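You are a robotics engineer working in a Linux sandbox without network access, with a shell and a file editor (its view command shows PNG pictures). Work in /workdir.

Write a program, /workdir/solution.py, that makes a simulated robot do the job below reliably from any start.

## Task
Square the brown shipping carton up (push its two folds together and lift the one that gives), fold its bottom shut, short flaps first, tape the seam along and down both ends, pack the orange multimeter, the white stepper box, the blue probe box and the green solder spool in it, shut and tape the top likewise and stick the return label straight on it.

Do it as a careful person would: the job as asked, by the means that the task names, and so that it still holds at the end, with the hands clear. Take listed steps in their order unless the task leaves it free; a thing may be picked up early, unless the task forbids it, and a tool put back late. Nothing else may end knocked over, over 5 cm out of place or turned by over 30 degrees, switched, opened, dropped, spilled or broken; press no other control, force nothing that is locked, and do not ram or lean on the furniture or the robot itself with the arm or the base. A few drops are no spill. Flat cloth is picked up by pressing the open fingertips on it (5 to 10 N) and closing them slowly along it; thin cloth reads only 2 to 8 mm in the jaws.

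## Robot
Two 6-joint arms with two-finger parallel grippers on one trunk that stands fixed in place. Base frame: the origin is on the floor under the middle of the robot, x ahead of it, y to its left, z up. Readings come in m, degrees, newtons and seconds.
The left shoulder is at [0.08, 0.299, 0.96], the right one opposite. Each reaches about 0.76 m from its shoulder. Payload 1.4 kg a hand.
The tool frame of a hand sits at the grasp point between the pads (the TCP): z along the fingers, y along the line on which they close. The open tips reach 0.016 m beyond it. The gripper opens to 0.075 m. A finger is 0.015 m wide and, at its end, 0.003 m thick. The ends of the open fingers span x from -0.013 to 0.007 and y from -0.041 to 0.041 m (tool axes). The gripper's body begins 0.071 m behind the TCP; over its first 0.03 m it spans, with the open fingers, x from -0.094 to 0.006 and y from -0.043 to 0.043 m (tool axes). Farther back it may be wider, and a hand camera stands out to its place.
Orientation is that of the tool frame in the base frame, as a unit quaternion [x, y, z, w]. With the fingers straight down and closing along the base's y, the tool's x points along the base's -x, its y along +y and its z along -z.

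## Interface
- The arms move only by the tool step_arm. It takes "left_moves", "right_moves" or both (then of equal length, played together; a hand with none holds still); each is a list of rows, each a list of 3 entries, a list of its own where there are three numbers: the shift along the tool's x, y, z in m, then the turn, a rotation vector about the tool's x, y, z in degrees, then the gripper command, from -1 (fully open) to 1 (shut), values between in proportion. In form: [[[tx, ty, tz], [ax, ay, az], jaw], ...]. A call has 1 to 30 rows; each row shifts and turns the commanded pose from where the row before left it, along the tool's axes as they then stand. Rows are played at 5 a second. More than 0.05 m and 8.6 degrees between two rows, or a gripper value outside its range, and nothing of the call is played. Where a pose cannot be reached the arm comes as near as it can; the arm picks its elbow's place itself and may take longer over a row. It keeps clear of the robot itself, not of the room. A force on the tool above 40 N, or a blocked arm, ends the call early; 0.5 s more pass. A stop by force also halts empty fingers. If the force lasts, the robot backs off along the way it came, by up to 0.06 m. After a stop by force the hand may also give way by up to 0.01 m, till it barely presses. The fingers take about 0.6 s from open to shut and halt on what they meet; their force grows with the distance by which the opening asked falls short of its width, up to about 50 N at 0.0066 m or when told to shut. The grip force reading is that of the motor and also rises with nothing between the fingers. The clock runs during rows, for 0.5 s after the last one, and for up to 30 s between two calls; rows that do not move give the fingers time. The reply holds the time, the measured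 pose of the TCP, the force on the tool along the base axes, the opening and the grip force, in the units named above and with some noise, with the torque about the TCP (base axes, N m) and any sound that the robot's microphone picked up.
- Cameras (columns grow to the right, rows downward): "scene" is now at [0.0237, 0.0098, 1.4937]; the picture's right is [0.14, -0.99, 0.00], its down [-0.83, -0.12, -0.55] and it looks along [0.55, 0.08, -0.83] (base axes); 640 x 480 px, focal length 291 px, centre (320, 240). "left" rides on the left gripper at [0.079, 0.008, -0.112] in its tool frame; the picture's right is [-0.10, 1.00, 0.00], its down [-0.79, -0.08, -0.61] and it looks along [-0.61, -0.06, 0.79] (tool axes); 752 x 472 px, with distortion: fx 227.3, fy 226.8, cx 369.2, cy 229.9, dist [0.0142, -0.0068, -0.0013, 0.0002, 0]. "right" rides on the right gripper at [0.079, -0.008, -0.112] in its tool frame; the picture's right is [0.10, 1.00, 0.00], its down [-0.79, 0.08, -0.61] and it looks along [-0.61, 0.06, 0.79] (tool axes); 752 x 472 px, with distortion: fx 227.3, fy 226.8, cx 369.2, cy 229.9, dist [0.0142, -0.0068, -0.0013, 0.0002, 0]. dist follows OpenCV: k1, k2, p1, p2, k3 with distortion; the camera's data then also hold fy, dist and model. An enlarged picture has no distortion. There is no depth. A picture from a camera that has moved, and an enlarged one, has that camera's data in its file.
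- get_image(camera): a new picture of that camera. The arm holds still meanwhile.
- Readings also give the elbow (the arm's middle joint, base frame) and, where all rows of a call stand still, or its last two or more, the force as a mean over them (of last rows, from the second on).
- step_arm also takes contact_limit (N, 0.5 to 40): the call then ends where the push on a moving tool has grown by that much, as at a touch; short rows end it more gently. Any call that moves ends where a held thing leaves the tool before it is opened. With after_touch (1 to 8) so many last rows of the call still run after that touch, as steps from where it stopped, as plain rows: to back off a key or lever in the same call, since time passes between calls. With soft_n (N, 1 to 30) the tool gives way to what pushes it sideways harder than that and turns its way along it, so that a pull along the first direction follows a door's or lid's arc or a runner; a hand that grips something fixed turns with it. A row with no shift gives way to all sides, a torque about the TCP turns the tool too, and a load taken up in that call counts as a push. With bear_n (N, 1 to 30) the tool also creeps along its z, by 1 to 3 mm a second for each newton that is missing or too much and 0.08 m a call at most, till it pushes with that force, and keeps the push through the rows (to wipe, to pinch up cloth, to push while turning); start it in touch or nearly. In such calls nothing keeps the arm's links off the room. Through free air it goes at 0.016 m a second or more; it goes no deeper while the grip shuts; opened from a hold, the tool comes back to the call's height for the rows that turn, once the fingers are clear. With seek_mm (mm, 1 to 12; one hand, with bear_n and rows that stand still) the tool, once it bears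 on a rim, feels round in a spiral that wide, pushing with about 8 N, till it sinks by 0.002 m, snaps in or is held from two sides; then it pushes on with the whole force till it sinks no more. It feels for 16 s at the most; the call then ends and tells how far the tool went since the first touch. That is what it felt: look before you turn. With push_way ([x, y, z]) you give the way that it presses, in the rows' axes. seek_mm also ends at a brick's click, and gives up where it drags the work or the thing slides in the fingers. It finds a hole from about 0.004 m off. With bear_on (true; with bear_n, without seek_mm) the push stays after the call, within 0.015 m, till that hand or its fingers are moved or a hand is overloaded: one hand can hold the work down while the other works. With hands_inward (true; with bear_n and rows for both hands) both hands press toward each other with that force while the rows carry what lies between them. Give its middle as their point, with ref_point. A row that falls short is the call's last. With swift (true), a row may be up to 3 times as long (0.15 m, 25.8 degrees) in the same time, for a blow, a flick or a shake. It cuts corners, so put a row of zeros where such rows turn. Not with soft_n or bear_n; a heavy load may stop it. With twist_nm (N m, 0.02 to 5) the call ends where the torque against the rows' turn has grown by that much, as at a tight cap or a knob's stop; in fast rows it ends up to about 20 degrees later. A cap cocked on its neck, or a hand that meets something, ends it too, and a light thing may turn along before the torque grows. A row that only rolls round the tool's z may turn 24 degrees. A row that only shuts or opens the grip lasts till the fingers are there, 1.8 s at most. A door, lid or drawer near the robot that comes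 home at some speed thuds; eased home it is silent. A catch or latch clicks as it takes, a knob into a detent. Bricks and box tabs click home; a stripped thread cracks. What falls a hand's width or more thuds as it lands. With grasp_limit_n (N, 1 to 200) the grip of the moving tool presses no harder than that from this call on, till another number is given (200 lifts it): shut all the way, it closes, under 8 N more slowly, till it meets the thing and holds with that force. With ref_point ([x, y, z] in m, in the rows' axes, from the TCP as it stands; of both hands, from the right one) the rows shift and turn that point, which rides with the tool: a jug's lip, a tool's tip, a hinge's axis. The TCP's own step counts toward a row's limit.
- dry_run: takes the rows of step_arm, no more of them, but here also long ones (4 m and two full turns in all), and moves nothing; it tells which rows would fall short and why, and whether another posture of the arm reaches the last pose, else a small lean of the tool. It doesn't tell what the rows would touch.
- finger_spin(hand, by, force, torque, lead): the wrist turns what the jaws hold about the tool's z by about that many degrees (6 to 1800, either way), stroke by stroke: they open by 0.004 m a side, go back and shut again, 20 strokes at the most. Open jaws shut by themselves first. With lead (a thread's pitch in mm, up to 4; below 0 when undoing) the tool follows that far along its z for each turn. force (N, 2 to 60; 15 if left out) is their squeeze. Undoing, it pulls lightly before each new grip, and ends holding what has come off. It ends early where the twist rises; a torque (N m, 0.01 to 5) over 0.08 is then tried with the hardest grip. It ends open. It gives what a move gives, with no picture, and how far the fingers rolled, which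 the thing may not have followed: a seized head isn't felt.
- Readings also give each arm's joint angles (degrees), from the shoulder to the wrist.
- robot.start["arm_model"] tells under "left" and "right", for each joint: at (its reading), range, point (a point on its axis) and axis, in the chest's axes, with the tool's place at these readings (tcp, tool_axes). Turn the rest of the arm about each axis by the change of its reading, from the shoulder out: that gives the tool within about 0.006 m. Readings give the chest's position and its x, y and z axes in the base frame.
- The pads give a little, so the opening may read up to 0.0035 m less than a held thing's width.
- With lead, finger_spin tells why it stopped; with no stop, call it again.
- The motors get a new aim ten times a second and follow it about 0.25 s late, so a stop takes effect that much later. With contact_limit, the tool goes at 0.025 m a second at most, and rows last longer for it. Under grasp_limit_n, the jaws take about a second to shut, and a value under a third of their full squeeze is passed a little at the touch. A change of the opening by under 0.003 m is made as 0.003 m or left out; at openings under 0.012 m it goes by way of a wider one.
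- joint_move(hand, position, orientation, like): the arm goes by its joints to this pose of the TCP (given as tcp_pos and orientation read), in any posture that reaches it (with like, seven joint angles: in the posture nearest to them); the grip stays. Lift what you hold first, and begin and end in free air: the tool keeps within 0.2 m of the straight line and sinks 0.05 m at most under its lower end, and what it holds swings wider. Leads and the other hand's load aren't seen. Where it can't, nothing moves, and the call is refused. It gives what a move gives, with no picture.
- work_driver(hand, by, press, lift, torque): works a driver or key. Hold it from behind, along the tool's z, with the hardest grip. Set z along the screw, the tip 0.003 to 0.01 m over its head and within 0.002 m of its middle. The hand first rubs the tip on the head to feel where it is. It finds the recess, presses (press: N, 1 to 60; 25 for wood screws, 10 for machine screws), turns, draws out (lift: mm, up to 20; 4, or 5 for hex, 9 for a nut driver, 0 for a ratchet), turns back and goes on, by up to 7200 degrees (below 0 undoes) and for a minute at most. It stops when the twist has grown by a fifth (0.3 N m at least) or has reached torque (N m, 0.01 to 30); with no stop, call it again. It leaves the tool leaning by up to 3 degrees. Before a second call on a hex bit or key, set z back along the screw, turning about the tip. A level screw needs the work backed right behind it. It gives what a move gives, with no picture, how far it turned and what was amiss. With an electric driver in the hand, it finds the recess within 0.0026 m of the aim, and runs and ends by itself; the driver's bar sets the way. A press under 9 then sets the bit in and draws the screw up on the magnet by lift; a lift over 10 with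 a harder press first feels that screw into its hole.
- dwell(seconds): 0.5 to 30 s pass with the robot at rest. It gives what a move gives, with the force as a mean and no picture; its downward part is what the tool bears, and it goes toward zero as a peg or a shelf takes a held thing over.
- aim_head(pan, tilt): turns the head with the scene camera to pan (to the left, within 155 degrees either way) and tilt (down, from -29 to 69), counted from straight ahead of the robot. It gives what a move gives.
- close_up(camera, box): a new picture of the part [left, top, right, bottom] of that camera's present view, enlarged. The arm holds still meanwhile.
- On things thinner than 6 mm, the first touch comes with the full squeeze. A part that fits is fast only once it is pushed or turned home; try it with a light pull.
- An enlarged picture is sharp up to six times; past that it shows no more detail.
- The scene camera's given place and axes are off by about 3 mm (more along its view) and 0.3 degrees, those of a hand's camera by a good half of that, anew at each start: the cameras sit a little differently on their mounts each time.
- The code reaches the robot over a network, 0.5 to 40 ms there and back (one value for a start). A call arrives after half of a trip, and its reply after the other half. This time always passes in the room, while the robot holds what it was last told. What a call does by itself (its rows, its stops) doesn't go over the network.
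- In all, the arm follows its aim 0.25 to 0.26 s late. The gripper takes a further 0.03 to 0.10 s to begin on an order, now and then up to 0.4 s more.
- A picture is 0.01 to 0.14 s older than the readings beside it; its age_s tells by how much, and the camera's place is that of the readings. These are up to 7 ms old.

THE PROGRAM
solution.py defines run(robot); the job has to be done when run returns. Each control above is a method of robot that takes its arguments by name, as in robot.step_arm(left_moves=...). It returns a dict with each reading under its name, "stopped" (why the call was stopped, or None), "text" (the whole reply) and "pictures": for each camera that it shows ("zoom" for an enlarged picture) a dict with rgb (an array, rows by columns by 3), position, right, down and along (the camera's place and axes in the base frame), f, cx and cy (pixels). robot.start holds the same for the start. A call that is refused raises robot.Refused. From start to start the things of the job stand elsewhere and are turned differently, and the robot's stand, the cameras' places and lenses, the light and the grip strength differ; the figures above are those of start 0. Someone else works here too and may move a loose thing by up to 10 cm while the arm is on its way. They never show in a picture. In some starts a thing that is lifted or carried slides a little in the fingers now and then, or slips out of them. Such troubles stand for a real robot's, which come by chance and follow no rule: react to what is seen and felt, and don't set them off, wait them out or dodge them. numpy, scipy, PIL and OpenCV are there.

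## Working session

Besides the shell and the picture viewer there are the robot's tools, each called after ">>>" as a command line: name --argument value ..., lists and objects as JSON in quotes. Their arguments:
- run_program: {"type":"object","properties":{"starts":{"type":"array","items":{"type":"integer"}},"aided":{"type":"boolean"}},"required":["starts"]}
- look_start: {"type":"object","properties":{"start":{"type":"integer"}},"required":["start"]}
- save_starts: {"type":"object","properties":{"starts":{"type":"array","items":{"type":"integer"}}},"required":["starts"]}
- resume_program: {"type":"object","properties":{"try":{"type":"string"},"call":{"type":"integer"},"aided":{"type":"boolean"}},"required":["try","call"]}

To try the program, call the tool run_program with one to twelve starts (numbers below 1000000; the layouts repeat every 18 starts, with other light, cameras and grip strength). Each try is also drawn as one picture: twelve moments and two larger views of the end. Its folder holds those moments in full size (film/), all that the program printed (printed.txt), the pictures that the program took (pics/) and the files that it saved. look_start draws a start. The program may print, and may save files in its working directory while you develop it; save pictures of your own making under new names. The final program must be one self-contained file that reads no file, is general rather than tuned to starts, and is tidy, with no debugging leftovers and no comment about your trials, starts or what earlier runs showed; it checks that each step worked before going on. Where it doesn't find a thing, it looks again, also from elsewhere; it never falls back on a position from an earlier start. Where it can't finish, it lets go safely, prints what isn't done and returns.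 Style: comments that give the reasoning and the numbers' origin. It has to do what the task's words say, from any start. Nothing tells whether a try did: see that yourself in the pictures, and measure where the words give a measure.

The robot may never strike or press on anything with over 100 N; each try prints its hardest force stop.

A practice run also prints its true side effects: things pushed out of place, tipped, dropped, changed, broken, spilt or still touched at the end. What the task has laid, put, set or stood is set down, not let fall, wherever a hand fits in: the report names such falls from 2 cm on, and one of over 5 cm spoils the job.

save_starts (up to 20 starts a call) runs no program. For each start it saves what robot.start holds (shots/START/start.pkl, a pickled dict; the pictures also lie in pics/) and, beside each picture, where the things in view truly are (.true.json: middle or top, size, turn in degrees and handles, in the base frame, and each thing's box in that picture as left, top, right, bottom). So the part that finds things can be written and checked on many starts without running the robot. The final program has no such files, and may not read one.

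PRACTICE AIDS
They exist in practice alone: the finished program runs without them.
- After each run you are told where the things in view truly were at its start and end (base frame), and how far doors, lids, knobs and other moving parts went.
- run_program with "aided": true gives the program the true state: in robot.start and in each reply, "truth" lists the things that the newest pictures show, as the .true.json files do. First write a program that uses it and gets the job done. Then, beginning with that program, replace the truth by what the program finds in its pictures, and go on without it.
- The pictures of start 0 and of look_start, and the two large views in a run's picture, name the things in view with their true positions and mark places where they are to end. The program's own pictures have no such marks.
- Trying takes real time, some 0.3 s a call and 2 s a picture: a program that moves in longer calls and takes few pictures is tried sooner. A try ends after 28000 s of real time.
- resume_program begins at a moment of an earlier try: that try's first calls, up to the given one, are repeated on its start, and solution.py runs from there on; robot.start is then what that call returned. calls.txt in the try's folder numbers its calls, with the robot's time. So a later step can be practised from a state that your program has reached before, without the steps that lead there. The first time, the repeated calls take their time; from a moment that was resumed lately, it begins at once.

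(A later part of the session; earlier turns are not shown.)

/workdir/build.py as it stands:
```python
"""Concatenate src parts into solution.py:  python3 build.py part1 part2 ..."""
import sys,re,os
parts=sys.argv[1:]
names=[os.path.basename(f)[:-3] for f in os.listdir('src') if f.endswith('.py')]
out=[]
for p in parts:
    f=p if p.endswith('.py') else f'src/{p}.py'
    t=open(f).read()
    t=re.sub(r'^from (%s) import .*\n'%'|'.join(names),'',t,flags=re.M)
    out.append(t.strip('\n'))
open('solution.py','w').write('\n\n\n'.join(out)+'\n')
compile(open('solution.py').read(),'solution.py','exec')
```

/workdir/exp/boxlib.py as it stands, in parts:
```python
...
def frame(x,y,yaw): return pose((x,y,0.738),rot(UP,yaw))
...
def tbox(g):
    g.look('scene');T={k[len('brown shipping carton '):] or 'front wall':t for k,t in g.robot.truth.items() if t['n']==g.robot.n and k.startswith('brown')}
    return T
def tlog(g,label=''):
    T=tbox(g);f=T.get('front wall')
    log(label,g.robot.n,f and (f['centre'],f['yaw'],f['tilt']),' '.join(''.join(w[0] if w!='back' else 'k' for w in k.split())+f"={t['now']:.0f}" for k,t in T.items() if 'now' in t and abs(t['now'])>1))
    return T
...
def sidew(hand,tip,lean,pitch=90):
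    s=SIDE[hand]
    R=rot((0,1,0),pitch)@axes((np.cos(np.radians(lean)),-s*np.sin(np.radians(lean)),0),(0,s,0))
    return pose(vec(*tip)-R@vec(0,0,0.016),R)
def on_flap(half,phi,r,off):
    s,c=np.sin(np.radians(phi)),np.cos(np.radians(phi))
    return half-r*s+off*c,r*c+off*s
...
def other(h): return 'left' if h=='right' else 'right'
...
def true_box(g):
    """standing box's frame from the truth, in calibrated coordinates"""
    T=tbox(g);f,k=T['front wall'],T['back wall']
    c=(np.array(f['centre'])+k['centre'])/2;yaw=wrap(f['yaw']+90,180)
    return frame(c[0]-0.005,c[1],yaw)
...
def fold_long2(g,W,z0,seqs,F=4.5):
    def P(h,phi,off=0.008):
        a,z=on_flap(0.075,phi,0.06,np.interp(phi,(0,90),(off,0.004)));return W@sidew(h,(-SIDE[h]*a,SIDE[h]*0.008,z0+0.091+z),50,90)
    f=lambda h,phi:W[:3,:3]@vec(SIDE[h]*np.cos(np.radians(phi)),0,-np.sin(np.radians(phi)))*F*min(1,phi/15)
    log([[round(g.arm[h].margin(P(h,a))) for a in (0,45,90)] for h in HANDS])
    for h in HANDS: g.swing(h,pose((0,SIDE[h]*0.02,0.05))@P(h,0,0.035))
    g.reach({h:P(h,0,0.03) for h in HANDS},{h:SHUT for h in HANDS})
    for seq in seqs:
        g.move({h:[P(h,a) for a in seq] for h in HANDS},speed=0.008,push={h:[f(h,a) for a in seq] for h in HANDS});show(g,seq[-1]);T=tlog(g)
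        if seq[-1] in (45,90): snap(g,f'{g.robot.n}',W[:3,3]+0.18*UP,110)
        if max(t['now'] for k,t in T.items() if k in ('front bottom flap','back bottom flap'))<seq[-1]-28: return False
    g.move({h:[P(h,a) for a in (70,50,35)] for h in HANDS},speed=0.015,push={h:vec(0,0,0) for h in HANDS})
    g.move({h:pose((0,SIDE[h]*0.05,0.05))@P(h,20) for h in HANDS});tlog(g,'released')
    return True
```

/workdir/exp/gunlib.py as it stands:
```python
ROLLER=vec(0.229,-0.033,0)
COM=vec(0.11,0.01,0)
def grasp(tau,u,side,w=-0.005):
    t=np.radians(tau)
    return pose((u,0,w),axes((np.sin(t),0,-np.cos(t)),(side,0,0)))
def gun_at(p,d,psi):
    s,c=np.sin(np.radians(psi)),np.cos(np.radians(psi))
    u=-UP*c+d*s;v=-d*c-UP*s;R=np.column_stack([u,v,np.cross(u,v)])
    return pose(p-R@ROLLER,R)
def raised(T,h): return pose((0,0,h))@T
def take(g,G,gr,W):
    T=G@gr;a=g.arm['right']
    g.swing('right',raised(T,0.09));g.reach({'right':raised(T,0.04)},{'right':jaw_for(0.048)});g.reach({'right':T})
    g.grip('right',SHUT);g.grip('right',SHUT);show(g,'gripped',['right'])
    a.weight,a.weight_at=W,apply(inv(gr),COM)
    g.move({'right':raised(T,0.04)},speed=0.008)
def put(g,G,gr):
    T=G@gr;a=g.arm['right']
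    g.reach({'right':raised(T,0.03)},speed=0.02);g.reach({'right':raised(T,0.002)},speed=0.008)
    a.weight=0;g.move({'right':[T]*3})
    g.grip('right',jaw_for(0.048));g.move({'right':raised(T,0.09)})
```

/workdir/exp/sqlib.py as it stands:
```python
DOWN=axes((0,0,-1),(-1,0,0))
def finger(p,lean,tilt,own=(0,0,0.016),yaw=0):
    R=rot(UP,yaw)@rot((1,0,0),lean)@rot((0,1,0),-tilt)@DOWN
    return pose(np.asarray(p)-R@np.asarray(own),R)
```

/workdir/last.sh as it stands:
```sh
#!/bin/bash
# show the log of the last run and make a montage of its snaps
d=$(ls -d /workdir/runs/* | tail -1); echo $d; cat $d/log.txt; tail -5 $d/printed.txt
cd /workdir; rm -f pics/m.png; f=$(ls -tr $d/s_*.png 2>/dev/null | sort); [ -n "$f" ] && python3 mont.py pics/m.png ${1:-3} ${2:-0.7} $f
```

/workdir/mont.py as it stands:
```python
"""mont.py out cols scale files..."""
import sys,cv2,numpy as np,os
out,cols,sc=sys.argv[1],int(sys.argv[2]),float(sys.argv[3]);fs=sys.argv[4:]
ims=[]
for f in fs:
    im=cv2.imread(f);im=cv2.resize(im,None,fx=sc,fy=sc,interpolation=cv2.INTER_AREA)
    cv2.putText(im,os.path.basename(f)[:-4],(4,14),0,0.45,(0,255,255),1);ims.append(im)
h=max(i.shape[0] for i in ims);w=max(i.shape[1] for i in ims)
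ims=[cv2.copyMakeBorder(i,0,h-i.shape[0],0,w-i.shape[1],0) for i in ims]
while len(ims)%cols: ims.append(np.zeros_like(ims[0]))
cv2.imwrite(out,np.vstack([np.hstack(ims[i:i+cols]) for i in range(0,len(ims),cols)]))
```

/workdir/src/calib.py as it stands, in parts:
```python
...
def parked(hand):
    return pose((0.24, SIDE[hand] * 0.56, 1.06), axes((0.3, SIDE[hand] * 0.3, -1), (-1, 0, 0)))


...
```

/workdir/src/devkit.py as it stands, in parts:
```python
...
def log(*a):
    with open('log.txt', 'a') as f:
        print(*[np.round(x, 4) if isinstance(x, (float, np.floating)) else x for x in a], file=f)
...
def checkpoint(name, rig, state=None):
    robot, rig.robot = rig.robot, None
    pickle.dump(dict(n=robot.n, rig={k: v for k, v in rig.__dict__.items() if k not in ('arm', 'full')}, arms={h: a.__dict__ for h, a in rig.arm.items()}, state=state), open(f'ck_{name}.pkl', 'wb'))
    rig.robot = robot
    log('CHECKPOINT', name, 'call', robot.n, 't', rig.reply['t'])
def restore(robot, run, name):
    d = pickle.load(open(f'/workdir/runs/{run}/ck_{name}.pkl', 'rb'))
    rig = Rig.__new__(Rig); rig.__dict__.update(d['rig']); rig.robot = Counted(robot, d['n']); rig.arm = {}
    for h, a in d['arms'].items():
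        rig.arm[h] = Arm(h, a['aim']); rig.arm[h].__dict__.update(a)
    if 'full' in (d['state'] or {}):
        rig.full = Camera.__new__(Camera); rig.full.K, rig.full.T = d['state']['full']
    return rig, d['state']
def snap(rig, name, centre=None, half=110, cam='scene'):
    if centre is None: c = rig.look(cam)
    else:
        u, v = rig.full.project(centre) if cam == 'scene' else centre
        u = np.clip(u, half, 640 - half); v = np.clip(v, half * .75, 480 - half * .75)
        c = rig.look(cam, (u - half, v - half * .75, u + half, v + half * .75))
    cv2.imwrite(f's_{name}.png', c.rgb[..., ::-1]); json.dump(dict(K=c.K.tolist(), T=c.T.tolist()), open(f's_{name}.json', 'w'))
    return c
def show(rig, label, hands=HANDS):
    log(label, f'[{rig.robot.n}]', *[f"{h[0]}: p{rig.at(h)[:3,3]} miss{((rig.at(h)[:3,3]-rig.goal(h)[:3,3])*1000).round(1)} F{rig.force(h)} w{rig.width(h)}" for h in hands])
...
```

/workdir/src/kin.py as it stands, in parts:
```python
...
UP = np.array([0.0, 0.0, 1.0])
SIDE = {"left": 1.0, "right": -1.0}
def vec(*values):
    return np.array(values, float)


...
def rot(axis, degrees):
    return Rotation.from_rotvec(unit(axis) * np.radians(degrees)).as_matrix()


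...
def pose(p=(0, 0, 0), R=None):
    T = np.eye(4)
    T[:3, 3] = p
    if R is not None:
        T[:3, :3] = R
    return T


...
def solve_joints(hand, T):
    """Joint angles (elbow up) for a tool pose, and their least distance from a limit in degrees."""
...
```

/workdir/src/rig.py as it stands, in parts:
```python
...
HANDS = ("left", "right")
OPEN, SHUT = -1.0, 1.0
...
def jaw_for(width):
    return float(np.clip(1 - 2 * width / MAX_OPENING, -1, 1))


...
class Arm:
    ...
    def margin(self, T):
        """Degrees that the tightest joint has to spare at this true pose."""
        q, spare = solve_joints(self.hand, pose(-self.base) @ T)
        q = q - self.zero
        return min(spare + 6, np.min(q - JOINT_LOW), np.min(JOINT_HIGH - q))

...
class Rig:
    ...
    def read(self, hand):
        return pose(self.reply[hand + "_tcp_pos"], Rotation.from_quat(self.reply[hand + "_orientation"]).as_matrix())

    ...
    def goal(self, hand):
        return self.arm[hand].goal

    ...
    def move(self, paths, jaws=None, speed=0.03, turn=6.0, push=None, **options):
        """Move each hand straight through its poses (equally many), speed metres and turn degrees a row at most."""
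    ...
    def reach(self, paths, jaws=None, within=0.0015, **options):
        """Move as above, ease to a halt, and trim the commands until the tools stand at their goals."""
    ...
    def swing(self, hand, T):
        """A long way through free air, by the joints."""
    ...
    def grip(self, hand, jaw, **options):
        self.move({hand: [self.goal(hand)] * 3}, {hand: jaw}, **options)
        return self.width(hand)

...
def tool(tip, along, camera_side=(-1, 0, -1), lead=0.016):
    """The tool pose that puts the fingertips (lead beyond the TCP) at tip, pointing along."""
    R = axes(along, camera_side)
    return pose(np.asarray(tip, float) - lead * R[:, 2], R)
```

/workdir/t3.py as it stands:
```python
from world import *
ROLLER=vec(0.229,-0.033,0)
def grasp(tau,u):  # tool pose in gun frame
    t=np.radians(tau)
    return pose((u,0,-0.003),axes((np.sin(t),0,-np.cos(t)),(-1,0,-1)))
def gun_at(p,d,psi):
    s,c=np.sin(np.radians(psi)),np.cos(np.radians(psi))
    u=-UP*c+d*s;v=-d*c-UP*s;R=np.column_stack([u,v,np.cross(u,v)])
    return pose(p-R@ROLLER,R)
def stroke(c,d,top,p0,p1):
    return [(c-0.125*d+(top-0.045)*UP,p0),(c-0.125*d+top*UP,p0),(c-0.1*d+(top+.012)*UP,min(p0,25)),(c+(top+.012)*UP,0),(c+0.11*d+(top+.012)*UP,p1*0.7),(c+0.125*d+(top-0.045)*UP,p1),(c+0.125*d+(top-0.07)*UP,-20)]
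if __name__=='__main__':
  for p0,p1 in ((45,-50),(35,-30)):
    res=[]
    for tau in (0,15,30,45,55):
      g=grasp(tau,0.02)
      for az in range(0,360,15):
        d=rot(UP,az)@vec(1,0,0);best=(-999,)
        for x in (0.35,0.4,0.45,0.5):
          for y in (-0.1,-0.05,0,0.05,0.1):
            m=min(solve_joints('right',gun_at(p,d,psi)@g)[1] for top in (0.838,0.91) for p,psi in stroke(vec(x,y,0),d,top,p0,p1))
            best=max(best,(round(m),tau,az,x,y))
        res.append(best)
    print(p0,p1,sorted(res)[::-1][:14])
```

>>> resume_program --try "035_start0" --call 223 --aided true

```text
start 0: the program ran to its end; ended at 278 s after 68 calls; force stops 0; side effects: pc carton front bottom is still touched; picture: runs/038_start0/film.png
truly, at the start (base frame, m): brown shipping carton middle [0.487, 0.125, 0.742], turned -90.0 degrees; orange multimeter middle [0.372, 0.333, 0.755], turned 164.0 degrees; brown shipping carton inside top [0.447, 0.125, 0.818], turned -90.0 degrees; white stepper box middle [0.362, 0.445, 0.759], turned -40.0 degrees; blue probe box middle [0.495, 0.316, 0.752], turned -167.0 degrees; green solder spool middle [0.492, -0.36, 0.754], turned -75.0 degrees; return label middle [0.597, 0.36, 0.815], turned -90.0 degrees; brown shipping carton back bottom flap middle [0.403, -0.025, 0.751], turned to 0.0 degrees (shut 90.0, open 0.0); brown shipping carton left bottom flap middle [0.407, 0.16, 0.748], turned to 0.0 degrees (shut 90.0, open 0.0); brown shipping carton front bottom flap middle [0.403, 0.125, 0.742], turned to 0.0 degrees (shut 90.0, open 0.0); brown shipping carton back wall middle [0.487, -0.025, 0.751], turned to 178.0 degrees (shut 90.0, open 0.0); brown shipping carton left wall middle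 [0.487, 0.16, 0.748], turned to 2.0 degrees (shut 90.0, open 0.0); brown shipping carton left top flap middle [0.567, 0.16, 0.748], turned to 0.0 degrees (shut 90.0, open 0.0); brown shipping carton back top flap middle [0.571, -0.025, 0.751], turned to 0.0 degrees (shut 90.0, open 0.0); white sleeve middle [0.399, 0.586, 0.762], turned 90.0 degrees; label feeder middle [0.623, 0.36, 0.777], turned -90.0 degrees
truly, at the end (base frame, m): brown shipping carton middle [0.435, 0.021, 0.861], turned -76.0 degrees; orange multimeter middle [0.372, 0.333, 0.755], turned 164.0 degrees; brown shipping carton inside top [0.509, 0.039, 0.901], turned -76.0 degrees; white stepper box middle [0.362, 0.445, 0.759], turned -40.0 degrees; blue probe box middle [0.495, 0.316, 0.752], turned -167.0 degrees; green solder spool middle [0.492, -0.36, 0.754], turned -75.0 degrees; brown shipping carton front bottom flap middle [0.436, 0.021, 0.945], turned to 1.7 degrees (shut 90.0, open 0.0); brown shipping carton back bottom flap middle [0.585, 0.051, 0.945], turned to 0.1 degrees (shut 90.0, open 0.0); brown shipping carton right bottom flap middle [0.529, -0.036, 0.899], turned to 96.9 degrees (shut 90.0, open 0.0); brown shipping carton left bottom flap middle [0.491, 0.107, 0.9], turned to 95.3 degrees (shut 90.0, open 0.0); brown shipping carton back wall middle [0.585, 0.051, 0.861], turned to 92.6 degrees (shut 90.0, open 0.0); brown shipping carton right wall middle [0.537, -0.073, 0.861], turned to 87.4 degrees (shut 90.0, open 0.0); brown shipping carton left wall middle [0.483, 0.145, 0.861], turned to 87.4 degrees (shut 90.0, open 0.0); brown shipping carton front top flap middle [0.434, 0.021, 0.778], turned to -0.2 degrees (shut 90.0, open 0.0); brown shipping carton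 back top flap middle [0.585, 0.051, 0.778], turned to 1.0 degrees (shut 90.0, open 0.0); brown shipping carton right top flap middle [0.536, -0.073, 0.782], turned to -0.0 degrees (shut 90.0, open 0.0)
truly, parts that move: brown shipping carton back bottom flap turns from 90 (shut) to 0 (open) degrees: 0 at the start, 0 to 0.4 on the way, 0.1 at the end; brown shipping carton left bottom flap turns from 90 (shut) to 0 (open) degrees: 0 at the start, 0 to 172 on the way, 95.3 at the end; brown shipping carton front bottom flap turns from 90 (shut) to 0 (open) degrees: 0 at the start, -1.4 to 1.7 on the way, 1.7 at the end; brown shipping carton back wall turns from 90 (shut) to 0 (open) degrees: 178 at the start, 92.6 to 178 on the way, 92.6 at the end; brown shipping carton left wall turns from 90 (shut) to 0 (open) degrees: 2 at the start, 2 to 87.4 on the way, 87.4 at the end; brown shipping carton left top flap turns from 90 (shut) to 0 (open) degrees: 0 at the start, 0 to 0 on the way, -0 at the end; brown shipping carton back top flap turns from 90 (shut) to 0 (open) degrees: 0 at the start, 0 to 1 on the way, 1 at the end; brown shipping carton right bottom flap turns from 90 (shut) to 0 (open) degrees: 81.3 at the start, 81.2 to 172 on the way, 96.9 at the end
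```

```bash
cd /workdir; ./last.sh 3 0.6
```

```text
/workdir/runs/038_start0
w 0.0027
margins [37, 43, 41, 35]
135 [236] l: p[0.422  0.0943 0.8739] miss[-5.5  1.  -2.9] F[ 0.  -0.1  5.5] w0.0
 237 ([0.352, 0.026, 0.862], -91.0, 90) rbf=81 lbf=137 rw=87 lw=87 kw=93
150 [238] l: p[0.4221 0.1067 0.8645] miss[-5.4  3.8 -2.4] F[-8.6  2.7 -0.9] w0.0
 239 ([0.352, 0.026, 0.862], -91.0, 90) rbf=81 lbf=154 rw=87 lw=87 kw=93
160 [240] l: p[0.4217 0.1132 0.8615] miss[-5.8  2.9 -0.6] F[-7.4  2.4  0. ] w0.0
 241 ([0.352, 0.026, 0.862], -91.0, 90) rbf=81 lbf=163 rw=87 lw=87 kw=93
172 [242] l: p[0.4243 0.1213 0.8586] miss[-3.2  0.7  0.4] F[-7.4  3.2 -0.5] w0.0
 243 ([0.352, 0.027, 0.861], -92.0, 90) rbf=81 lbf=172 rw=87 lw=87 kw=93
released 247 ([0.352, 0.027, 0.861], -92.0, 90) rbf=81 lbf=98 rw=87 lw=87 kw=93
w 0.0027
margins [36, 41, 37, 28]
135 [260] r: p[ 0.4203 -0.052   0.8745] miss[-1.2 -1.8 -2.3] F[1.2 0.6 3.9] w0.0
 261 ([0.352, 0.027, 0.862], -92.0, 90) fbf=-1 rbf=142 lbf=95 rw=87 lw=87 kw=93
150 [262] r: p[ 0.42   -0.065   0.8641] miss[-1.1 -5.1 -2.9] F[-8.1 -3.6 -0.8] w0.0
 263 ([0.352, 0.027, 0.862], -92.0, 90) fbf=-1 rbf=159 lbf=95 rw=87 kw=93
160 [264] r: p[ 0.4184 -0.0736  0.8604] miss[-2.5 -6.3 -1.8] F[-7.4 -4.1 -1. ] w0.0
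 265 ([0.352, 0.027, 0.862], -92.0, 90) fbf=-1 rbf=170 lbf=95 rw=87 lw=87 kw=93
172 [266] r: p[ 0.4176 -0.0744  0.8596] miss[-3.   3.1  1.4] F[-8.7 -3.4  0.7] w0.0
 267 ([0.352, 0.027, 0.862], -92.0, 90) fbf=-1 rbf=172 lbf=95 rw=87 lw=87 kw=93
released 271 ([0.352, 0.027, 0.862], -93.0, 90) fbf=-1 rbf=97 lbf=95 rw=87 lw=87 kw=93
turned 277 ([0.392, -0.002, 0.862], -69.0, 90) rbf=97 lbf=95 rw=87 lw=87 kw=93
CHECKPOINT over call 279 t 267.5
[[62, 60, 58], [-81, -33, 10]]
15 [287] l: p[0.4058 0.0289 0.9729] miss[15.2 10.9 -2.3] F[-8.4  3.6 -3. ] w0.0 r: p[0.5048 0.0242 0.9438] miss[-24.6  -3.8 -31.4] F[ 1.3 -0.9 -2.9] w0.0
 288 ([0.419, 0.012, 0.861], -73.0, 90) rbf=97 lbf=95 rw=87 lw=87 kw=93
30 [289] l: p[0.4213 0.0364 0.9641] miss[15.9 12.6 -6.5] F[-7.8  3.2 -2.1] w0.0 r: p[0.5088 0.028  0.9575] miss[ -5.9   5.7 -13. ] F[-4.2 -2.3 -1.1] w0.0
 290 ([0.434, 0.021, 0.861], -76.0, 90) fbf=2 rbf=97 lbf=95 rw=87 lw=87 kw=93
CHECKPOINT long call 291 t 277.7
```

View /workdir/pics/m.png

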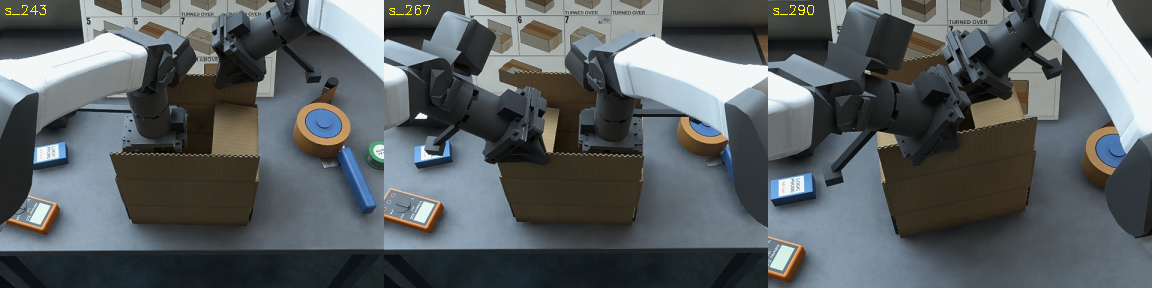

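```bash
cd /workdir; cat > t6.py <<'EOF'
import sys;sys.path.insert(0,'src')
from body import *
exec(open('exp/boxlib.py').read())
for z0 in (0.076,0.0):
  for x in (0.40,0.43,0.46):
    for yaw in (0,10,20,30):
        W=frame(x,0.02,yaw);o=''
        for sw in (1,-1):
            def P(h,phi,off=0.008):
                a,z=on_flap(0.075,phi,0.06,off);return W@sidew(h,(-sw*SIDE[h]*a,SIDE[h]*0.008,z0+0.091+z),50,90)
            o+=str([[round(solve_joints(h,T)[1]) for T in (pose((0,0,0.04))@P(h,0,0.03),P(h,0,0.02),P(h,90))] for h in HANDS])+'   '
        print(z0,x,yaw,o)
EOF
python3 t6.py; cat t4.py | head -60
```

```text
0.076 0.4 0 [[47, 48, 45], [5, 28, 46]]   [[13, 30, 44], [52, 52, 47]]   
0.076 0.4 10 [[56, 53, 51], [-40, -4, 41]]   [[33, 45, 49], [39, 44, 42]]   
0.076 0.4 20 [[59, 52, 54], [-73, -46, 28]]   [[45, 52, 57], [23, 32, 33]]   
0.076 0.4 30 [[60, 53, 51], [-104, -78, 9]]   [[54, 58, 54], [5, 14, 15]]   
0.076 0.43 0 [[45, 47, 44], [-33, 7, 45]]   [[-25, 15, 43], [49, 50, 46]]   
0.076 0.43 10 [[55, 55, 50], [-66, -39, 39]]   [[19, 36, 48], [36, 43, 41]]   
0.076 0.43 20 [[62, 57, 58], [-99, -73, 20]]   [[38, 51, 55], [19, 27, 27]]   
0.076 0.43 30 [[65, 57, 57], [-130, -104, -5]]   [[51, 57, 61], [0, 8, 7]]   
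0.076 0.46 0 [[42, 45, 43], [-58, -32, 44]]   [[-51, -24, 42], [46, 48, 45]]   
0.076 0.46 10 [[53, 53, 49], [-92, -66, 32]]   [[-18, 20, 48], [32, 40, 38]]   
0.076 0.46 20 [[61, 62, 56], [-125, -100, 7]]   [[24, 39, 54], [14, 22, 19]]   
0.076 0.46 30 [[65, 62, 64], [-156, -131, -39]]   [[41, 53, 62], [-7, 2, -7]]   
0.0 0.4 0 [[49, 45, 45], [32, 44, 46]]   [[36, 42, 44], [52, 49, 47]]   
0.0 0.4 10 [[45, 41, 51], [5, 25, 41]]   [[46, 46, 49], [44, 44, 42]]   
0.0 0.4 20 [[45, 40, 46], [-42, -19, 39]]   [[51, 52, 51], [39, 39, 39]]   
0.0 0.4 30 [[46, 41, 42], [-74, -52, 24]]   [[57, 58, 46], [22, 25, 26]]   
0.0 0.43 0 [[47, 47, 44], [13, 29, 45]]   [[20, 34, 43], [50, 50, 46]]   
0.0 0.43 10 [[51, 47, 50], [-35, -3, 41]]   [[40, 46, 48], [43, 43, 41]]   
0.0 0.43 20 [[50, 45, 53], [-69, -47, 35]]   [[50, 51, 55], [36, 39, 39]]   
0.0 0.43 30 [[51, 46, 49], [-101, -80, 14]]   [[57, 57, 53], [17, 22, 22]]   
0.0 0.46 0 [[46, 45, 43], [-27, 8, 44]]   [[-19, 16, 42], [49, 48, 45]]   
0.0 0.46 10 [[54, 53, 49], [-62, -40, 40]]   [[25, 38, 48], [42, 42, 41]]   
0.0 0.46 20 [[55, 51, 56], [-96, -75, 25]]   [[43, 50, 54], [31, 38, 34]]   
0.0 0.46 30 [[56, 51, 56], [-128, -108, -19]]   [[56, 56, 61], [11, 18, 12]]   
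from t3 import *
def grasp2(tau,u):
    t=np.radians(tau)
    return pose((u,0,-0.003),axes((np.sin(t),0,-np.cos(t)),(1,0,0)))
for p0,p1 in ((45,-50),(35,-30)):
    res=[]
    for tau in (-30,-15,0,15,30):
      g=grasp2(tau,0.045)
      for az in range(60,200,15):
        d=rot(UP,az)@vec(1,0,0);best=(-999,)
        for x in (0.4,0.45,0.5,0.55):
          for y in (-0.1,-0.05,0,0.05):
            m=min(solve_joints('right',gun_at(p,d,psi)@g)[1] for top in (0.838,0.91) for p,psi in stroke(vec(x,y,0),d,top,p0,p1))
            best=max(best,(round(m),tau,az,x,y))
        res.append(best)
    print(p0,p1,sorted(res)[::-1][:16])
# camera -u: feasible psi range on the top, per seam direction
for tau in (0,30,50):
  for az in range(0,360,30):
    d=rot(UP,az)@vec(1,0,0);c=vec(0.45,-0.02,0);g=grasp(tau,0.02)
    s=''
    for k in (-0.12,0.12):
        ok=[psi for psi in range(-100,101,5) if solve_joints('right',gun_at(c+k*d+0.85*UP,d,psi)@g)[1]>5]
        s+=f'  {ok[:1]}..{ok[-1:]} n{len(ok)}' if ok else '  -'
    if s!='  -  -': print(tau,az,s)
```

```bash
cd /workdir; sed -i 's/return W@sidew(h,(-SIDE\[h\]\*a,SIDE\[h\]\*0.008,z0+0.091+z),50,90)/return W@sidew(h,(SIDE[h]*a,SIDE[h]*0.008,z0+0.091+z),50,90)/; s/f=lambda h,phi:W\[:3,:3\]@vec(SIDE\[h\]\*np.cos(np.radians(phi)),0,/f=lambda h,phi:W[:3,:3]@vec(-SIDE[h]*np.cos(np.radians(phi)),0,/' exp/boxlib.py; tail -14 exp/boxlib.py | head -5
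cat > exp/e21.py <<'EOF'
def run(robot):
    g,st=restore(robot,'038_start0','over')
    W=true_box(g)
    fold_long2(g,W,0.076,((0,7,15),(22,30),(45,),(60,),(75,),(90,),(95,)))
    snap(g,f'{g.robot.n}',W[:3,3]+0.18*UP,110)
    g.swing('left',parked('left'))
    G=pose((0.4247,-0.288,0.769),rot(UP,10))
    A=grasp(0,0.02,-1);B=grasp(15,0.04,1)
    take(g,G,A,4.0)
    G2=pose((0.36,-0.38,0.769),rot(UP,62))
    g.move({'right':raised(G2@A,0.06)},speed=0.02)
    put(g,G2,A)
    take(g,G2,B,4.0);g.move({'right':raised(G2@B,0.2)})
    W=true_box(g)
    P=lambda z:W@sidew('left',(0,0.06,0.076+0.093+z),50,90)
    g.swing('left',P(0.10));g.reach({'left':P(0.065)},{'left':jaw_for(0.06)})
    for z,F in ((0.04,2),(0.02,6),(0.005,9),(0.002,12)):
        g.move({'left':[P(z)]*2},speed=0.008,push={'left':-F*UP});show(g,z,['left']);tlog(g)
    snap(g,f'{g.robot.n}',W[:3,3]+0.18*UP,110)
    checkpoint('held',g,st)
EOF
python3 build.py kin rig calib devkit exp/sqlib.py exp/boxlib.py exp/gunlib.py exp/e21.py
```

```text
def fold_long2(g,W,z0,seqs,F=4.5):
    def P(h,phi,off=0.008):
        a,z=on_flap(0.075,phi,0.06,np.interp(phi,(0,90),(off,0.004)));return W@sidew(h,(SIDE[h]*a,SIDE[h]*0.008,z0+0.091+z),50,90)
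    f=lambda h,phi:W[:3,:3]@vec(-SIDE[h]*np.cos(np.radians(phi)),0,-np.sin(np.radians(phi)))*F*min(1,phi/15)
    log([[round(g.arm[h].margin(P(h,a))) for a in (0,45,90)] for h in HANDS])
```

>>> resume_program --try "038_start0" --call 279 --aided true

```text
start 0: the program ran to its end; ended at 337 s after 65 calls; force stops 2, the hardest at 52 N; side effects: pc carton is still touched; pc carton right bottom is still touched; picture: runs/039_start0/film.png
truly, at the start (base frame, m): brown shipping carton middle [0.487, 0.125, 0.742], turned -90.0 degrees; orange multimeter middle [0.372, 0.333, 0.755], turned 164.0 degrees; brown shipping carton inside top [0.447, 0.125, 0.818], turned -90.0 degrees; white stepper box middle [0.362, 0.445, 0.759], turned -40.0 degrees; blue probe box middle [0.495, 0.316, 0.752], turned -167.0 degrees; green solder spool middle [0.492, -0.36, 0.754], turned -75.0 degrees; return label middle [0.597, 0.36, 0.815], turned -90.0 degrees; brown shipping carton back bottom flap middle [0.403, -0.025, 0.751], turned to 0.0 degrees (shut 90.0, open 0.0); brown shipping carton left bottom flap middle [0.407, 0.16, 0.748], turned to 0.0 degrees (shut 90.0, open 0.0); brown shipping carton front bottom flap middle [0.403, 0.125, 0.742], turned to 0.0 degrees (shut 90.0, open 0.0); brown shipping carton back wall middle [0.487, -0.025, 0.751], turned to 178.0 degrees (shut 90.0, open 0.0); brown shipping carton left wall middle [0.487, 0.16, 0.748], turned to 2.0 degrees (shut 90.0, open 0.0); brown shipping carton left top flap middle [0.567, 0.16, 0.748], turned to 0.0 degrees (shut 90.0, open 0.0); brown shipping carton back top flap middle [0.571, -0.025, 0.751], turned to 0.0 degrees (shut 90.0, open 0.0); white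 sleeve middle [0.399, 0.586, 0.762], turned 90.0 degrees; label feeder middle [0.623, 0.36, 0.777], turned -90.0 degrees
truly, at the end (base frame, m): brown shipping carton middle [0.384, -0.262, 0.874], turned 130.0 degrees; orange multimeter middle [0.372, 0.333, 0.755], turned 164.0 degrees; brown shipping carton inside top [0.32, -0.311, 0.905], turned 130.0 degrees; white stepper box middle [0.362, 0.445, 0.759], turned -40.0 degrees; blue probe box middle [0.495, 0.316, 0.752], turned -167.0 degrees; green solder spool middle [0.537, -0.505, 0.754], turned 177.0 degrees; return label middle [0.597, 0.36, 0.815], turned -90.0 degrees; brown shipping carton right bottom flap middle [0.263, -0.239, 0.862], turned to 149.5 degrees (shut 90.0, open 0.0); brown shipping carton left bottom flap middle [0.365, -0.364, 0.925], turned to 76.4 degrees (shut 90.0, open 0.0); brown shipping carton right wall middle [0.253, -0.224, 0.851], turned to 86.7 degrees (shut 90.0, open 0.0); brown shipping carton right top flap middle [0.267, -0.227, 0.773], turned to 2.1 degrees (shut 90.0, open 0.0); brown shipping carton front bottom flap middle [0.373, -0.259, 0.957], turned to -4.1 degrees (shut 90.0, open 0.0); brown shipping carton front top flap middle [0.398, -0.265, 0.792], turned to 0.5 degrees (shut 90.0, open 0.0); brown shipping carton left wall middle [0.395, -0.394, 0.879], turned to 86.7 degrees (shut 90.0, open 0.0); brown shipping carton back wall middle [0.264, -0.356, 0.856], turned to 93.3 degrees (shut 90.0, open 0.0); brown shipping carton back top flap middle [0.278, -0.357, 0.774], turned to 0.9 degrees (shut 90.0, open 0.0)
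truly, parts that move: brown shipping carton back bottom flap turns from 90 (shut) to 0 (open) degrees: 0 at the start, -2.4 to 27.9 on the way, 3.5 at the end; brown shipping carton left bottom flap turns from 90 (shut) to 0 (open) degrees: 0 at the start, 0 to 172 on the way, 76.4 at the end; brown shipping carton front bottom flap turns from 90 (shut) to 0 (open) degrees: 0 at the start, -19 to 75 on the way, -4.1 at the end; brown shipping carton back wall turns from 90 (shut) to 0 (open) degrees: 178 at the start, 87.6 to 178 on the way, 93.3 at the end; brown shipping carton left wall turns from 90 (shut) to 0 (open) degrees: 2 at the start, 2 to 88.5 on the way, 86.7 at the end; brown shipping carton left top flap turns from 90 (shut) to 0 (open) degrees: 0 at the start, 0 to 3.4 on the way, 2.7 at the end; brown shipping carton back top flap turns from 90 (shut) to 0 (open) degrees: 0 at the start, -2.4 to 14.5 on the way, 0.9 at the end; brown shipping carton right bottom flap turns from 90 (shut) to 0 (open) degrees: 81.3 at the start, 81.2 to 172 on the way, 149.5 at the end
```

```bash
cd /workdir; ./last.sh 2 0.8
```

```text
/workdir/runs/039_start0
[[52, 54, 56], [20, 15, 20]]
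15 [285] l: p[0.5134 0.0648 0.9743] miss[-1.5 -1.  -0.9] F[12.9  1.1  3. ] w0.0 r: p[ 0.4066 -0.0212  0.976 ] miss[ 1.5 -1.4  0.9] F[-16.3  -2.9  -2.4] w0.0
 286 ([0.392, -0.011, 0.861], -64.0, 90) fbf=10 rbf=97 lbf=95 kbf=12 rw=87 lw=87 kw=93
30 [287] l: p[0.5083 0.0626 0.9728] miss[8.2 2.5 2.2] F[13.2  0.   2.9] w0.0 r: p[ 0.413  -0.0183  0.9738] miss[-6.8 -4.2  3.2] F[-16.2  -3.7   1. ] w0.0
 288 ([0.392, -0.011, 0.861], -64.0, 90) fbf=17 rbf=97 lbf=95 kbf=16 rw=87 lw=87 kw=93
45 [289] l: p[0.5026 0.0602 0.971 ] miss[15.5  5.1  9. ] F[12.9  1.4  5.5] w0.0 r: p[ 0.4253 -0.0123  0.9663] miss[-7.5 -3.2  4.3] F[-15.   -3.    0.7] w0.0
 290 ([0.39, -0.011, 0.861], -64.0, 90) fbf=34 rbf=97 lbf=95 kbf=19 rw=87 lw=87 kw=93 ftf=1
60 [292] l: p[0.4982 0.0585 0.969 ] miss[21.5  7.4 19.1] F[9.9 2.9 7.4] w0.0 r: p[ 0.437  -0.0066  0.9535] miss[-6.2 -1.4  3.6] F[-13.6  -3.4   2.1] w0.0
 293 ([0.39, -0.012, 0.861], -64.0, 90) fbf=54 rbf=97 lbf=95 kbf=23 rw=87 lw=87 kw=93 ftf=2
75 [294] l: p[0.4912 0.0537 0.9554] miss[21.4  5.2 20.1] F[9.3 1.3 7.7] w0.0 r: p[ 0.4496 -0.0013  0.939 ] miss[-0.7  1.2  3.7] F[-10.4  -2.1   3.7] w0.0
 295 ([0.38, -0.016, 0.861], -64.0, 90) fbf=75 rbf=97 lbf=95 kbf=28 rw=87 lw=87 kw=93 ftf=9 ktf=-2
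90 [296] l: p[0.4714 0.0449 0.9369] miss[ 4.6 -2.4 17.6] F[ 0.5  2.7 15.2] w0.0 r: p[ 0.4498 -0.0081  0.9054] miss[ -3.4  -6.8 -13.9] F[-3.7 -1.   2.2] w0.0
 297 ([0.356, -0.048, 0.861], -55.0, 90) fbf=36 rbf=97 lbf=95 kbf=19 rw=87 lw=87 kw=93
  STOPPED call 310 step_arm stopped in row 1 (right hand): the arm was blocked (forearm on something outside); the commanded pose is now the measured one
gripped [311] r: p[ 0.4934 -0.2852  0.8175] miss[1.9 0.4 1.3] F[-1.88 -0.12  1.2 ] w0.0
  STOPPED call 316 step_arm stopped in row 3 (right hand): the arm was blocked (forearm on something outside); the commanded pose is now the measured one
  STOPPED call 318 step_arm stopped in row 4 (right hand): the arm was blocked (forearm on something outside); the commanded pose is now the measured one
  STOPPED call 320 step_arm stopped in row 1 (right hand): the arm was blocked (forearm on something outside); the commanded pose is now the measured one
  STOPPED call 324 step_arm stopped in row 3 (right hand): the force on the tool passed its limit at 52 N (the readings are from after the stop); the commanded pose is now the measured one
  STOPPED call 325 step_arm stopped in row 6 (right hand): the force on the tool passed its limit at 41 N (the readings are from after the stop); the commanded pose is now the measured one
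gripped [327] r: p[ 0.4383 -0.3305  0.8545] miss[0.5 0.  0.2] F[-0.36  1.26  2.81] w0.0
0.04 [336] l: p[ 0.3183 -0.2965  0.9355] miss[ -1.7   4.1 -21.8] F[-0.1  3.5  1.2] w0.0604
 337 ([0.432, -0.313, 0.861], 128.0, 90) fbf=-4 rbf=98 lbf=76 kbf=4 rw=88 lw=88 kw=92 rtf=1 ktf=1
0.02 [338] l: p[ 0.3121 -0.2808  0.8848] miss[ -7.9  19.8 -52.5] F[  5.8 -11.2   1.1] w0.0604
 339 ([0.416, -0.296, 0.87], 130.0, 93) fbf=-4 rbf=130 lbf=76 kbf=4 rw=87 lw=87 kw=93 rtf=2
0.005 [340] l: p[ 0.304  -0.2657  0.8457] miss[-16.   34.8 -76.5] F[ 2.6 -9.2  1.2] w0.0604
 341 ([0.4, -0.278, 0.872], 130.0, 94) fbf=-4 rbf=149 lbf=76 kbf=4 rw=87 lw=87 kw=93 rtf=2
0.002 [342] l: p[ 0.3002 -0.2566  0.8307] miss[-19.8  44.  -88.6] F[ 3.4 -9.7  0.2] w0.0604
 343 ([0.387, -0.265, 0.873], 130.0, 96) fbf=-4 rbf=150 lbf=76 rw=87 lw=87 kw=93 rtf=2
CHECKPOINT held call 344 t 336.4
```

View /workdir/pics/m.png

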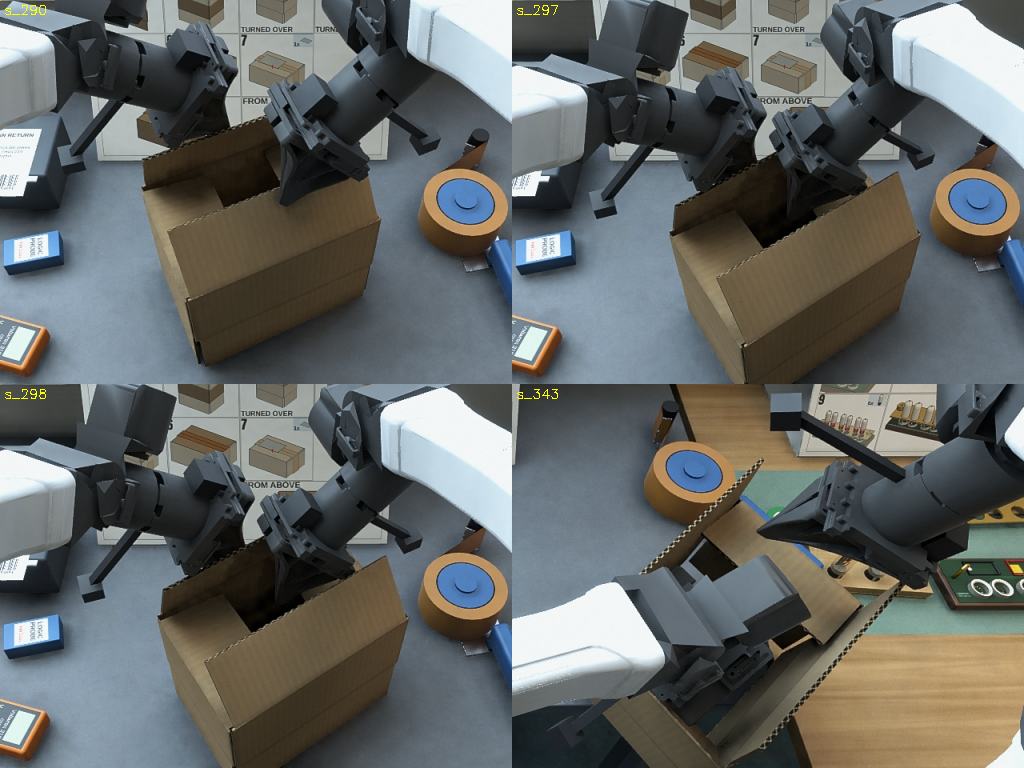

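```bash
cd /workdir; cat >> exp/boxlib.py <<'EOF'
def corner(h,far,z0,phi,lean=62,y0=0.072,r=0.04):
    """pinch on a long flap's end, in the box's frame, with the flap folded by phi"""
    return pose((far*0.0768,0,z0+0.091),rot((0,1,0),-far*phi))@sidew(h,(0,SIDE[h]*y0,r),lean,90)
EOF
cat > t6.py <<'EOF'
import sys;sys.path.insert(0,'src')
from body import *
exec(open('exp/boxlib.py').read())
for lean in (50,65):
 for z0 in (0.076,0.0):
  for x in (0.40,0.45):
    for yaw in (-10,0,10,20):
        W=frame(x,0.02,yaw);o=''
        for sw in (1,-1):
            o+=str([[round(solve_joints(h,W@T)[1]) for T in [pose((0,0,0.05))@corner(h,sw*SIDE[h],z0,0,lean)]+[corner(h,sw*SIDE[h],z0,a,lean) for a in (0,45,85)]] for h in HANDS])+'   '
        print(lean,z0,x,yaw,o)
EOF
python3 t6.py
```

```text
50 0.076 0.4 -10 [[-3, 12, 34, -5], [54, 49, 25, -44]]   [[20, 31, -27, -70], [40, 46, 36, -10]]   
50 0.076 0.4 0 [[19, 31, 39, -11], [43, 45, 0, -67]]   [[36, 42, -7, -68], [25, 36, 41, -8]]   
50 0.076 0.4 10 [[35, 43, 32, -16], [28, 39, -24, -69]]   [[49, 46, 16, -44], [1, 17, 39, -3]]   
50 0.076 0.4 20 [[48, 48, 28, -17], [10, 21, -47, -96]]   [[51, 41, 25, -26], [-49, -28, 28, 4]]   
50 0.076 0.45 -10 [[-50, -28, 32, 4], [51, 51, 15, -64]]   [[15, 26, -45, -100], [32, 44, 46, -2]]   
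50 0.076 0.45 0 [[4, 20, 42, -2], [39, 43, -16, -74]]   [[33, 41, -21, -69], [0, 23, 47, 1]]   
50 0.076 0.45 10 [[28, 39, 43, -6], [22, 33, -44, -110]]   [[47, 47, 6, -66], [-53, -31, 37, 6]]   
50 0.076 0.45 20 [[43, 47, 38, -8], [2, 13, -82, -143]]   [[57, 50, 25, -41], [-94, -74, 25, 12]]   
50 0.0 0.4 -10 [[18, 28, 34, -22], [44, 37, 25, -38]]   [[37, 38, -13, -62], [46, 46, 29, -29]]   
50 0.0 0.4 0 [[37, 40, 32, -30], [45, 45, 14, -59]]   [[42, 42, 7, -60], [41, 41, 35, -25]]   
50 0.0 0.4 10 [[43, 43, 25, -35], [40, 40, -10, -71]]   [[42, 34, 26, -38], [23, 33, 39, -19]]   
50 0.0 0.4 20 [[48, 48, 21, -37], [27, 28, -39, -104]]   [[36, 29, 25, -18], [-18, 9, 28, -11]]   
50 0.0 0.45 -10 [[-18, 10, 32, -10], [51, 48, 25, -56]]   [[32, 34, -37, -109], [45, 45, 40, -18]]   
50 0.0 0.45 0 [[26, 37, 42, -17], [43, 43, -1, -83]]   [[41, 41, -7, -75], [29, 38, 47, -14]]   
50 0.0 0.45 10 [[42, 42, 37, -23], [39, 39, -33, -118]]   [[47, 45, 20, -58], [-22, 6, 37, -8]]   
50 0.0 0.45 20 [[47, 47, 31, -25], [19, 24, -69, -151]]   [[45, 39, 25, -36], [-65, -51, 25, 0]]   
65 0.076 0.4 -10 [[1, 13, 23, 1], [42, 34, 17, 1]]   [[19, 23, -20, -69], [32, 32, 31, -12]]   
65 0.076 0.4 0 [[24, 24, 32, -8], [30, 30, 16, -44]]   [[26, 26, 6, -44], [26, 26, 38, -6]]   
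65 0.076 0.4 10 [[28, 28, 29, -16], [24, 24, -12, -69]]   [[36, 33, 15, -26], [13, 23, 28, 2]]   
65 0.076 0.4 20 [[35, 35, 22, -22], [5, 15, -43, -70]]   [[35, 26, 20, 2], [-45, -26, 19, 11]]   
65 0.076 0.45 -10 [[-41, -22, 22, 10], [39, 39, 16, -21]]   [[13, 23, -40, -70], [31, 31, 42, -3]]   
65 0.076 0.45 0 [[20, 24, 31, 2], [28, 28, 10, -66]]   [[25, 25, -5, -68], [26, 26, 36, 3]]   
65 0.076 0.45 10 [[28, 28, 40, -5], [23, 23, -35, -73]]   [[33, 33, 15, -41], [-37, -18, 26, 10]]   
65 0.076 0.45 20 [[34, 34, 32, -11], [-5, 6, -59, -111]]   [[43, 35, 19, 1], [-92, -75, 15, 16]]   
65 0.0 0.4 -10 [[19, 23, 23, -14], [30, 24, 17, 1]]   [[23, 23, -8, -61], [32, 32, 27, -30]]   
65 0.0 0.4 0 [[24, 24, 32, -25], [30, 30, 16, -39]]   [[26, 26, 17, -39], [26, 26, 36, -22]]   
65 0.0 0.4 10 [[28, 28, 24, -34], [24, 24, 0, -60]]   [[29, 23, 15, -18], [23, 23, 28, -13]]   
65 0.0 0.4 20 [[35, 35, 17, -42], [15, 15, -28, -73]]   [[21, 15, 20, 2], [-18, 3, 19, -2]]   
65 0.0 0.45 -10 [[-8, 11, 22, -2], [39, 36, 16, -14]]   [[23, 23, -25, -76], [31, 31, 36, -18]]   
65 0.0 0.45 0 [[24, 24, 31, -13], [28, 28, 16, -58]]   [[25, 25, 8, -60], [26, 26, 36, -11]]   
65 0.0 0.45 10 [[28, 28, 37, -21], [23, 23, -18, -83]]   [[33, 33, 15, -35], [2, 15, 26, -2]]   
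65 0.0 0.45 20 [[34, 34, 27, -28], [11, 11, -51, -121]]   [[31, 25, 19, 1], [-68, -57, 15, 9]]   
```

```bash
cd /workdir; cat >> exp/boxlib.py <<'EOF'
def flaps(g):
    T=tbox(g);return {k:t['now'] for k,t in T.items() if 'now' in t}
def need(ok,what):
    if not ok: log('FAILED',what);raise SystemExit
def pinch(g,W,h,far,z0,lean=55,y0=0.07,r=0.04):
    T=W@corner(h,far,z0,0,lean,y0,r);off=pose(W[:3,:3]@vec(0,SIDE[h]*0.05,0.03))@T
    log('pinch margin',round(g.arm[h].margin(T)),round(g.arm[h].margin(pose((0,0,0.04))@off)))
    g.swing(h,pose((0,0,0.04))@off);g.reach({h:[off,T]},{h:jaw_for(0.04)},speed=0.02);g.grip(h,SHUT);w=g.grip(h,SHUT);log('w',w)
    need(w>0.0015,'pinch')
def push_near(g,W,h,z0,y,upto=92):
    o=other(h)
    def P(phi,off=0.004):
        a,z=on_flap(0.0768,phi,0.06,off);return W@tool((-a,y,z0+0.091+z),(0.55,-SIDE[h]*0.45,-0.75),(-1,0,-0.3))
    f=lambda phi:W[:3,:3]@vec(np.cos(np.radians(phi)),0,-np.sin(np.radians(phi)))*np.interp(phi,(0,15,30,60,90),(0,7,8,5,4))
    log('margins',[round(g.arm[h].margin(P(a))) for a in (0,45,90)])
    g.swing(h,pose((-0.02,0,0.05))@P(0,0.03));g.reach({h:P(0,0.02)},{h:SHUT})
    for seq in ((0,7,15),(22,30),(45,),(60,),(75,),(upto,)):
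        g.move({h:[P(a) for a in seq],o:[g.goal(o)]*len(seq)},speed=0.008,push={h:[f(a) for a in seq],o:[-f(a)*vec(1,1,0) for a in seq]});show(g,seq[-1]);tlog(g)
    snap(g,f'{g.robot.n}',W[:3,3]+0.18*UP,120)
    g.move({h:[P(a) for a in (70,50,35)],o:[g.goal(o)]*3},speed=0.015,push={h:vec(0,0,0),o:vec(0,0,0)})
    g.move({h:pose((-0.03,SIDE[h]*0.05,0.06))@P(35)});tlog(g,'released')
def roll_far(g,W,h,z0,lean=55,y0=0.07,r=0.04,upto=72):
    P=lambda a:W@corner(h,1,z0,a,lean,y0,r)
    log('margins',[round(g.arm[h].margin(P(a))) for a in (0,45,upto)])
    g.move({h:[P(0)]*2},push={h:-6*UP})
    for seq in ((8,15),(22,30),(45,),(60,),(upto,)):
        g.move({h:[P(a) for a in seq]},speed=0.008,turn=4,push={h:-np.interp(seq[-1],(30,70),(6,4))*UP});show(g,seq[-1],[h]);tlog(g)
    snap(g,f'{g.robot.n}',W[:3,3]+0.18*UP,120)
    g.move({h:[P(a) for a in (55,38)]},speed=0.012,push={h:vec(0,0,0)})
    g.grip(h,jaw_for(0.02));g.move({h:pose(W[:3,:3]@vec(0,SIDE[h]*0.06,0.01))@P(38)},speed=0.015);g.move({h:pose((0,0,0.06))@g.goal(h)});tlog(g,'released')
EOF
cat > exp/e21.py <<'EOF'
def run(robot):
    g,st=restore(robot,'038_start0','over')
    W=true_box(g)
    pinch(g,W,'left',1,0.076)
    push_near(g,W,'right',0.076,0.06)
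    g.swing('right',parked('right'))
    roll_far(g,W,'left',0.076)
    snap(g,f'{g.robot.n}',W[:3,3]+0.18*UP,110)
    checkpoint('long',g,st)
EOF
python3 build.py kin rig calib devkit exp/sqlib.py exp/boxlib.py exp/gunlib.py exp/e21.py
```

```text
(no output)
```

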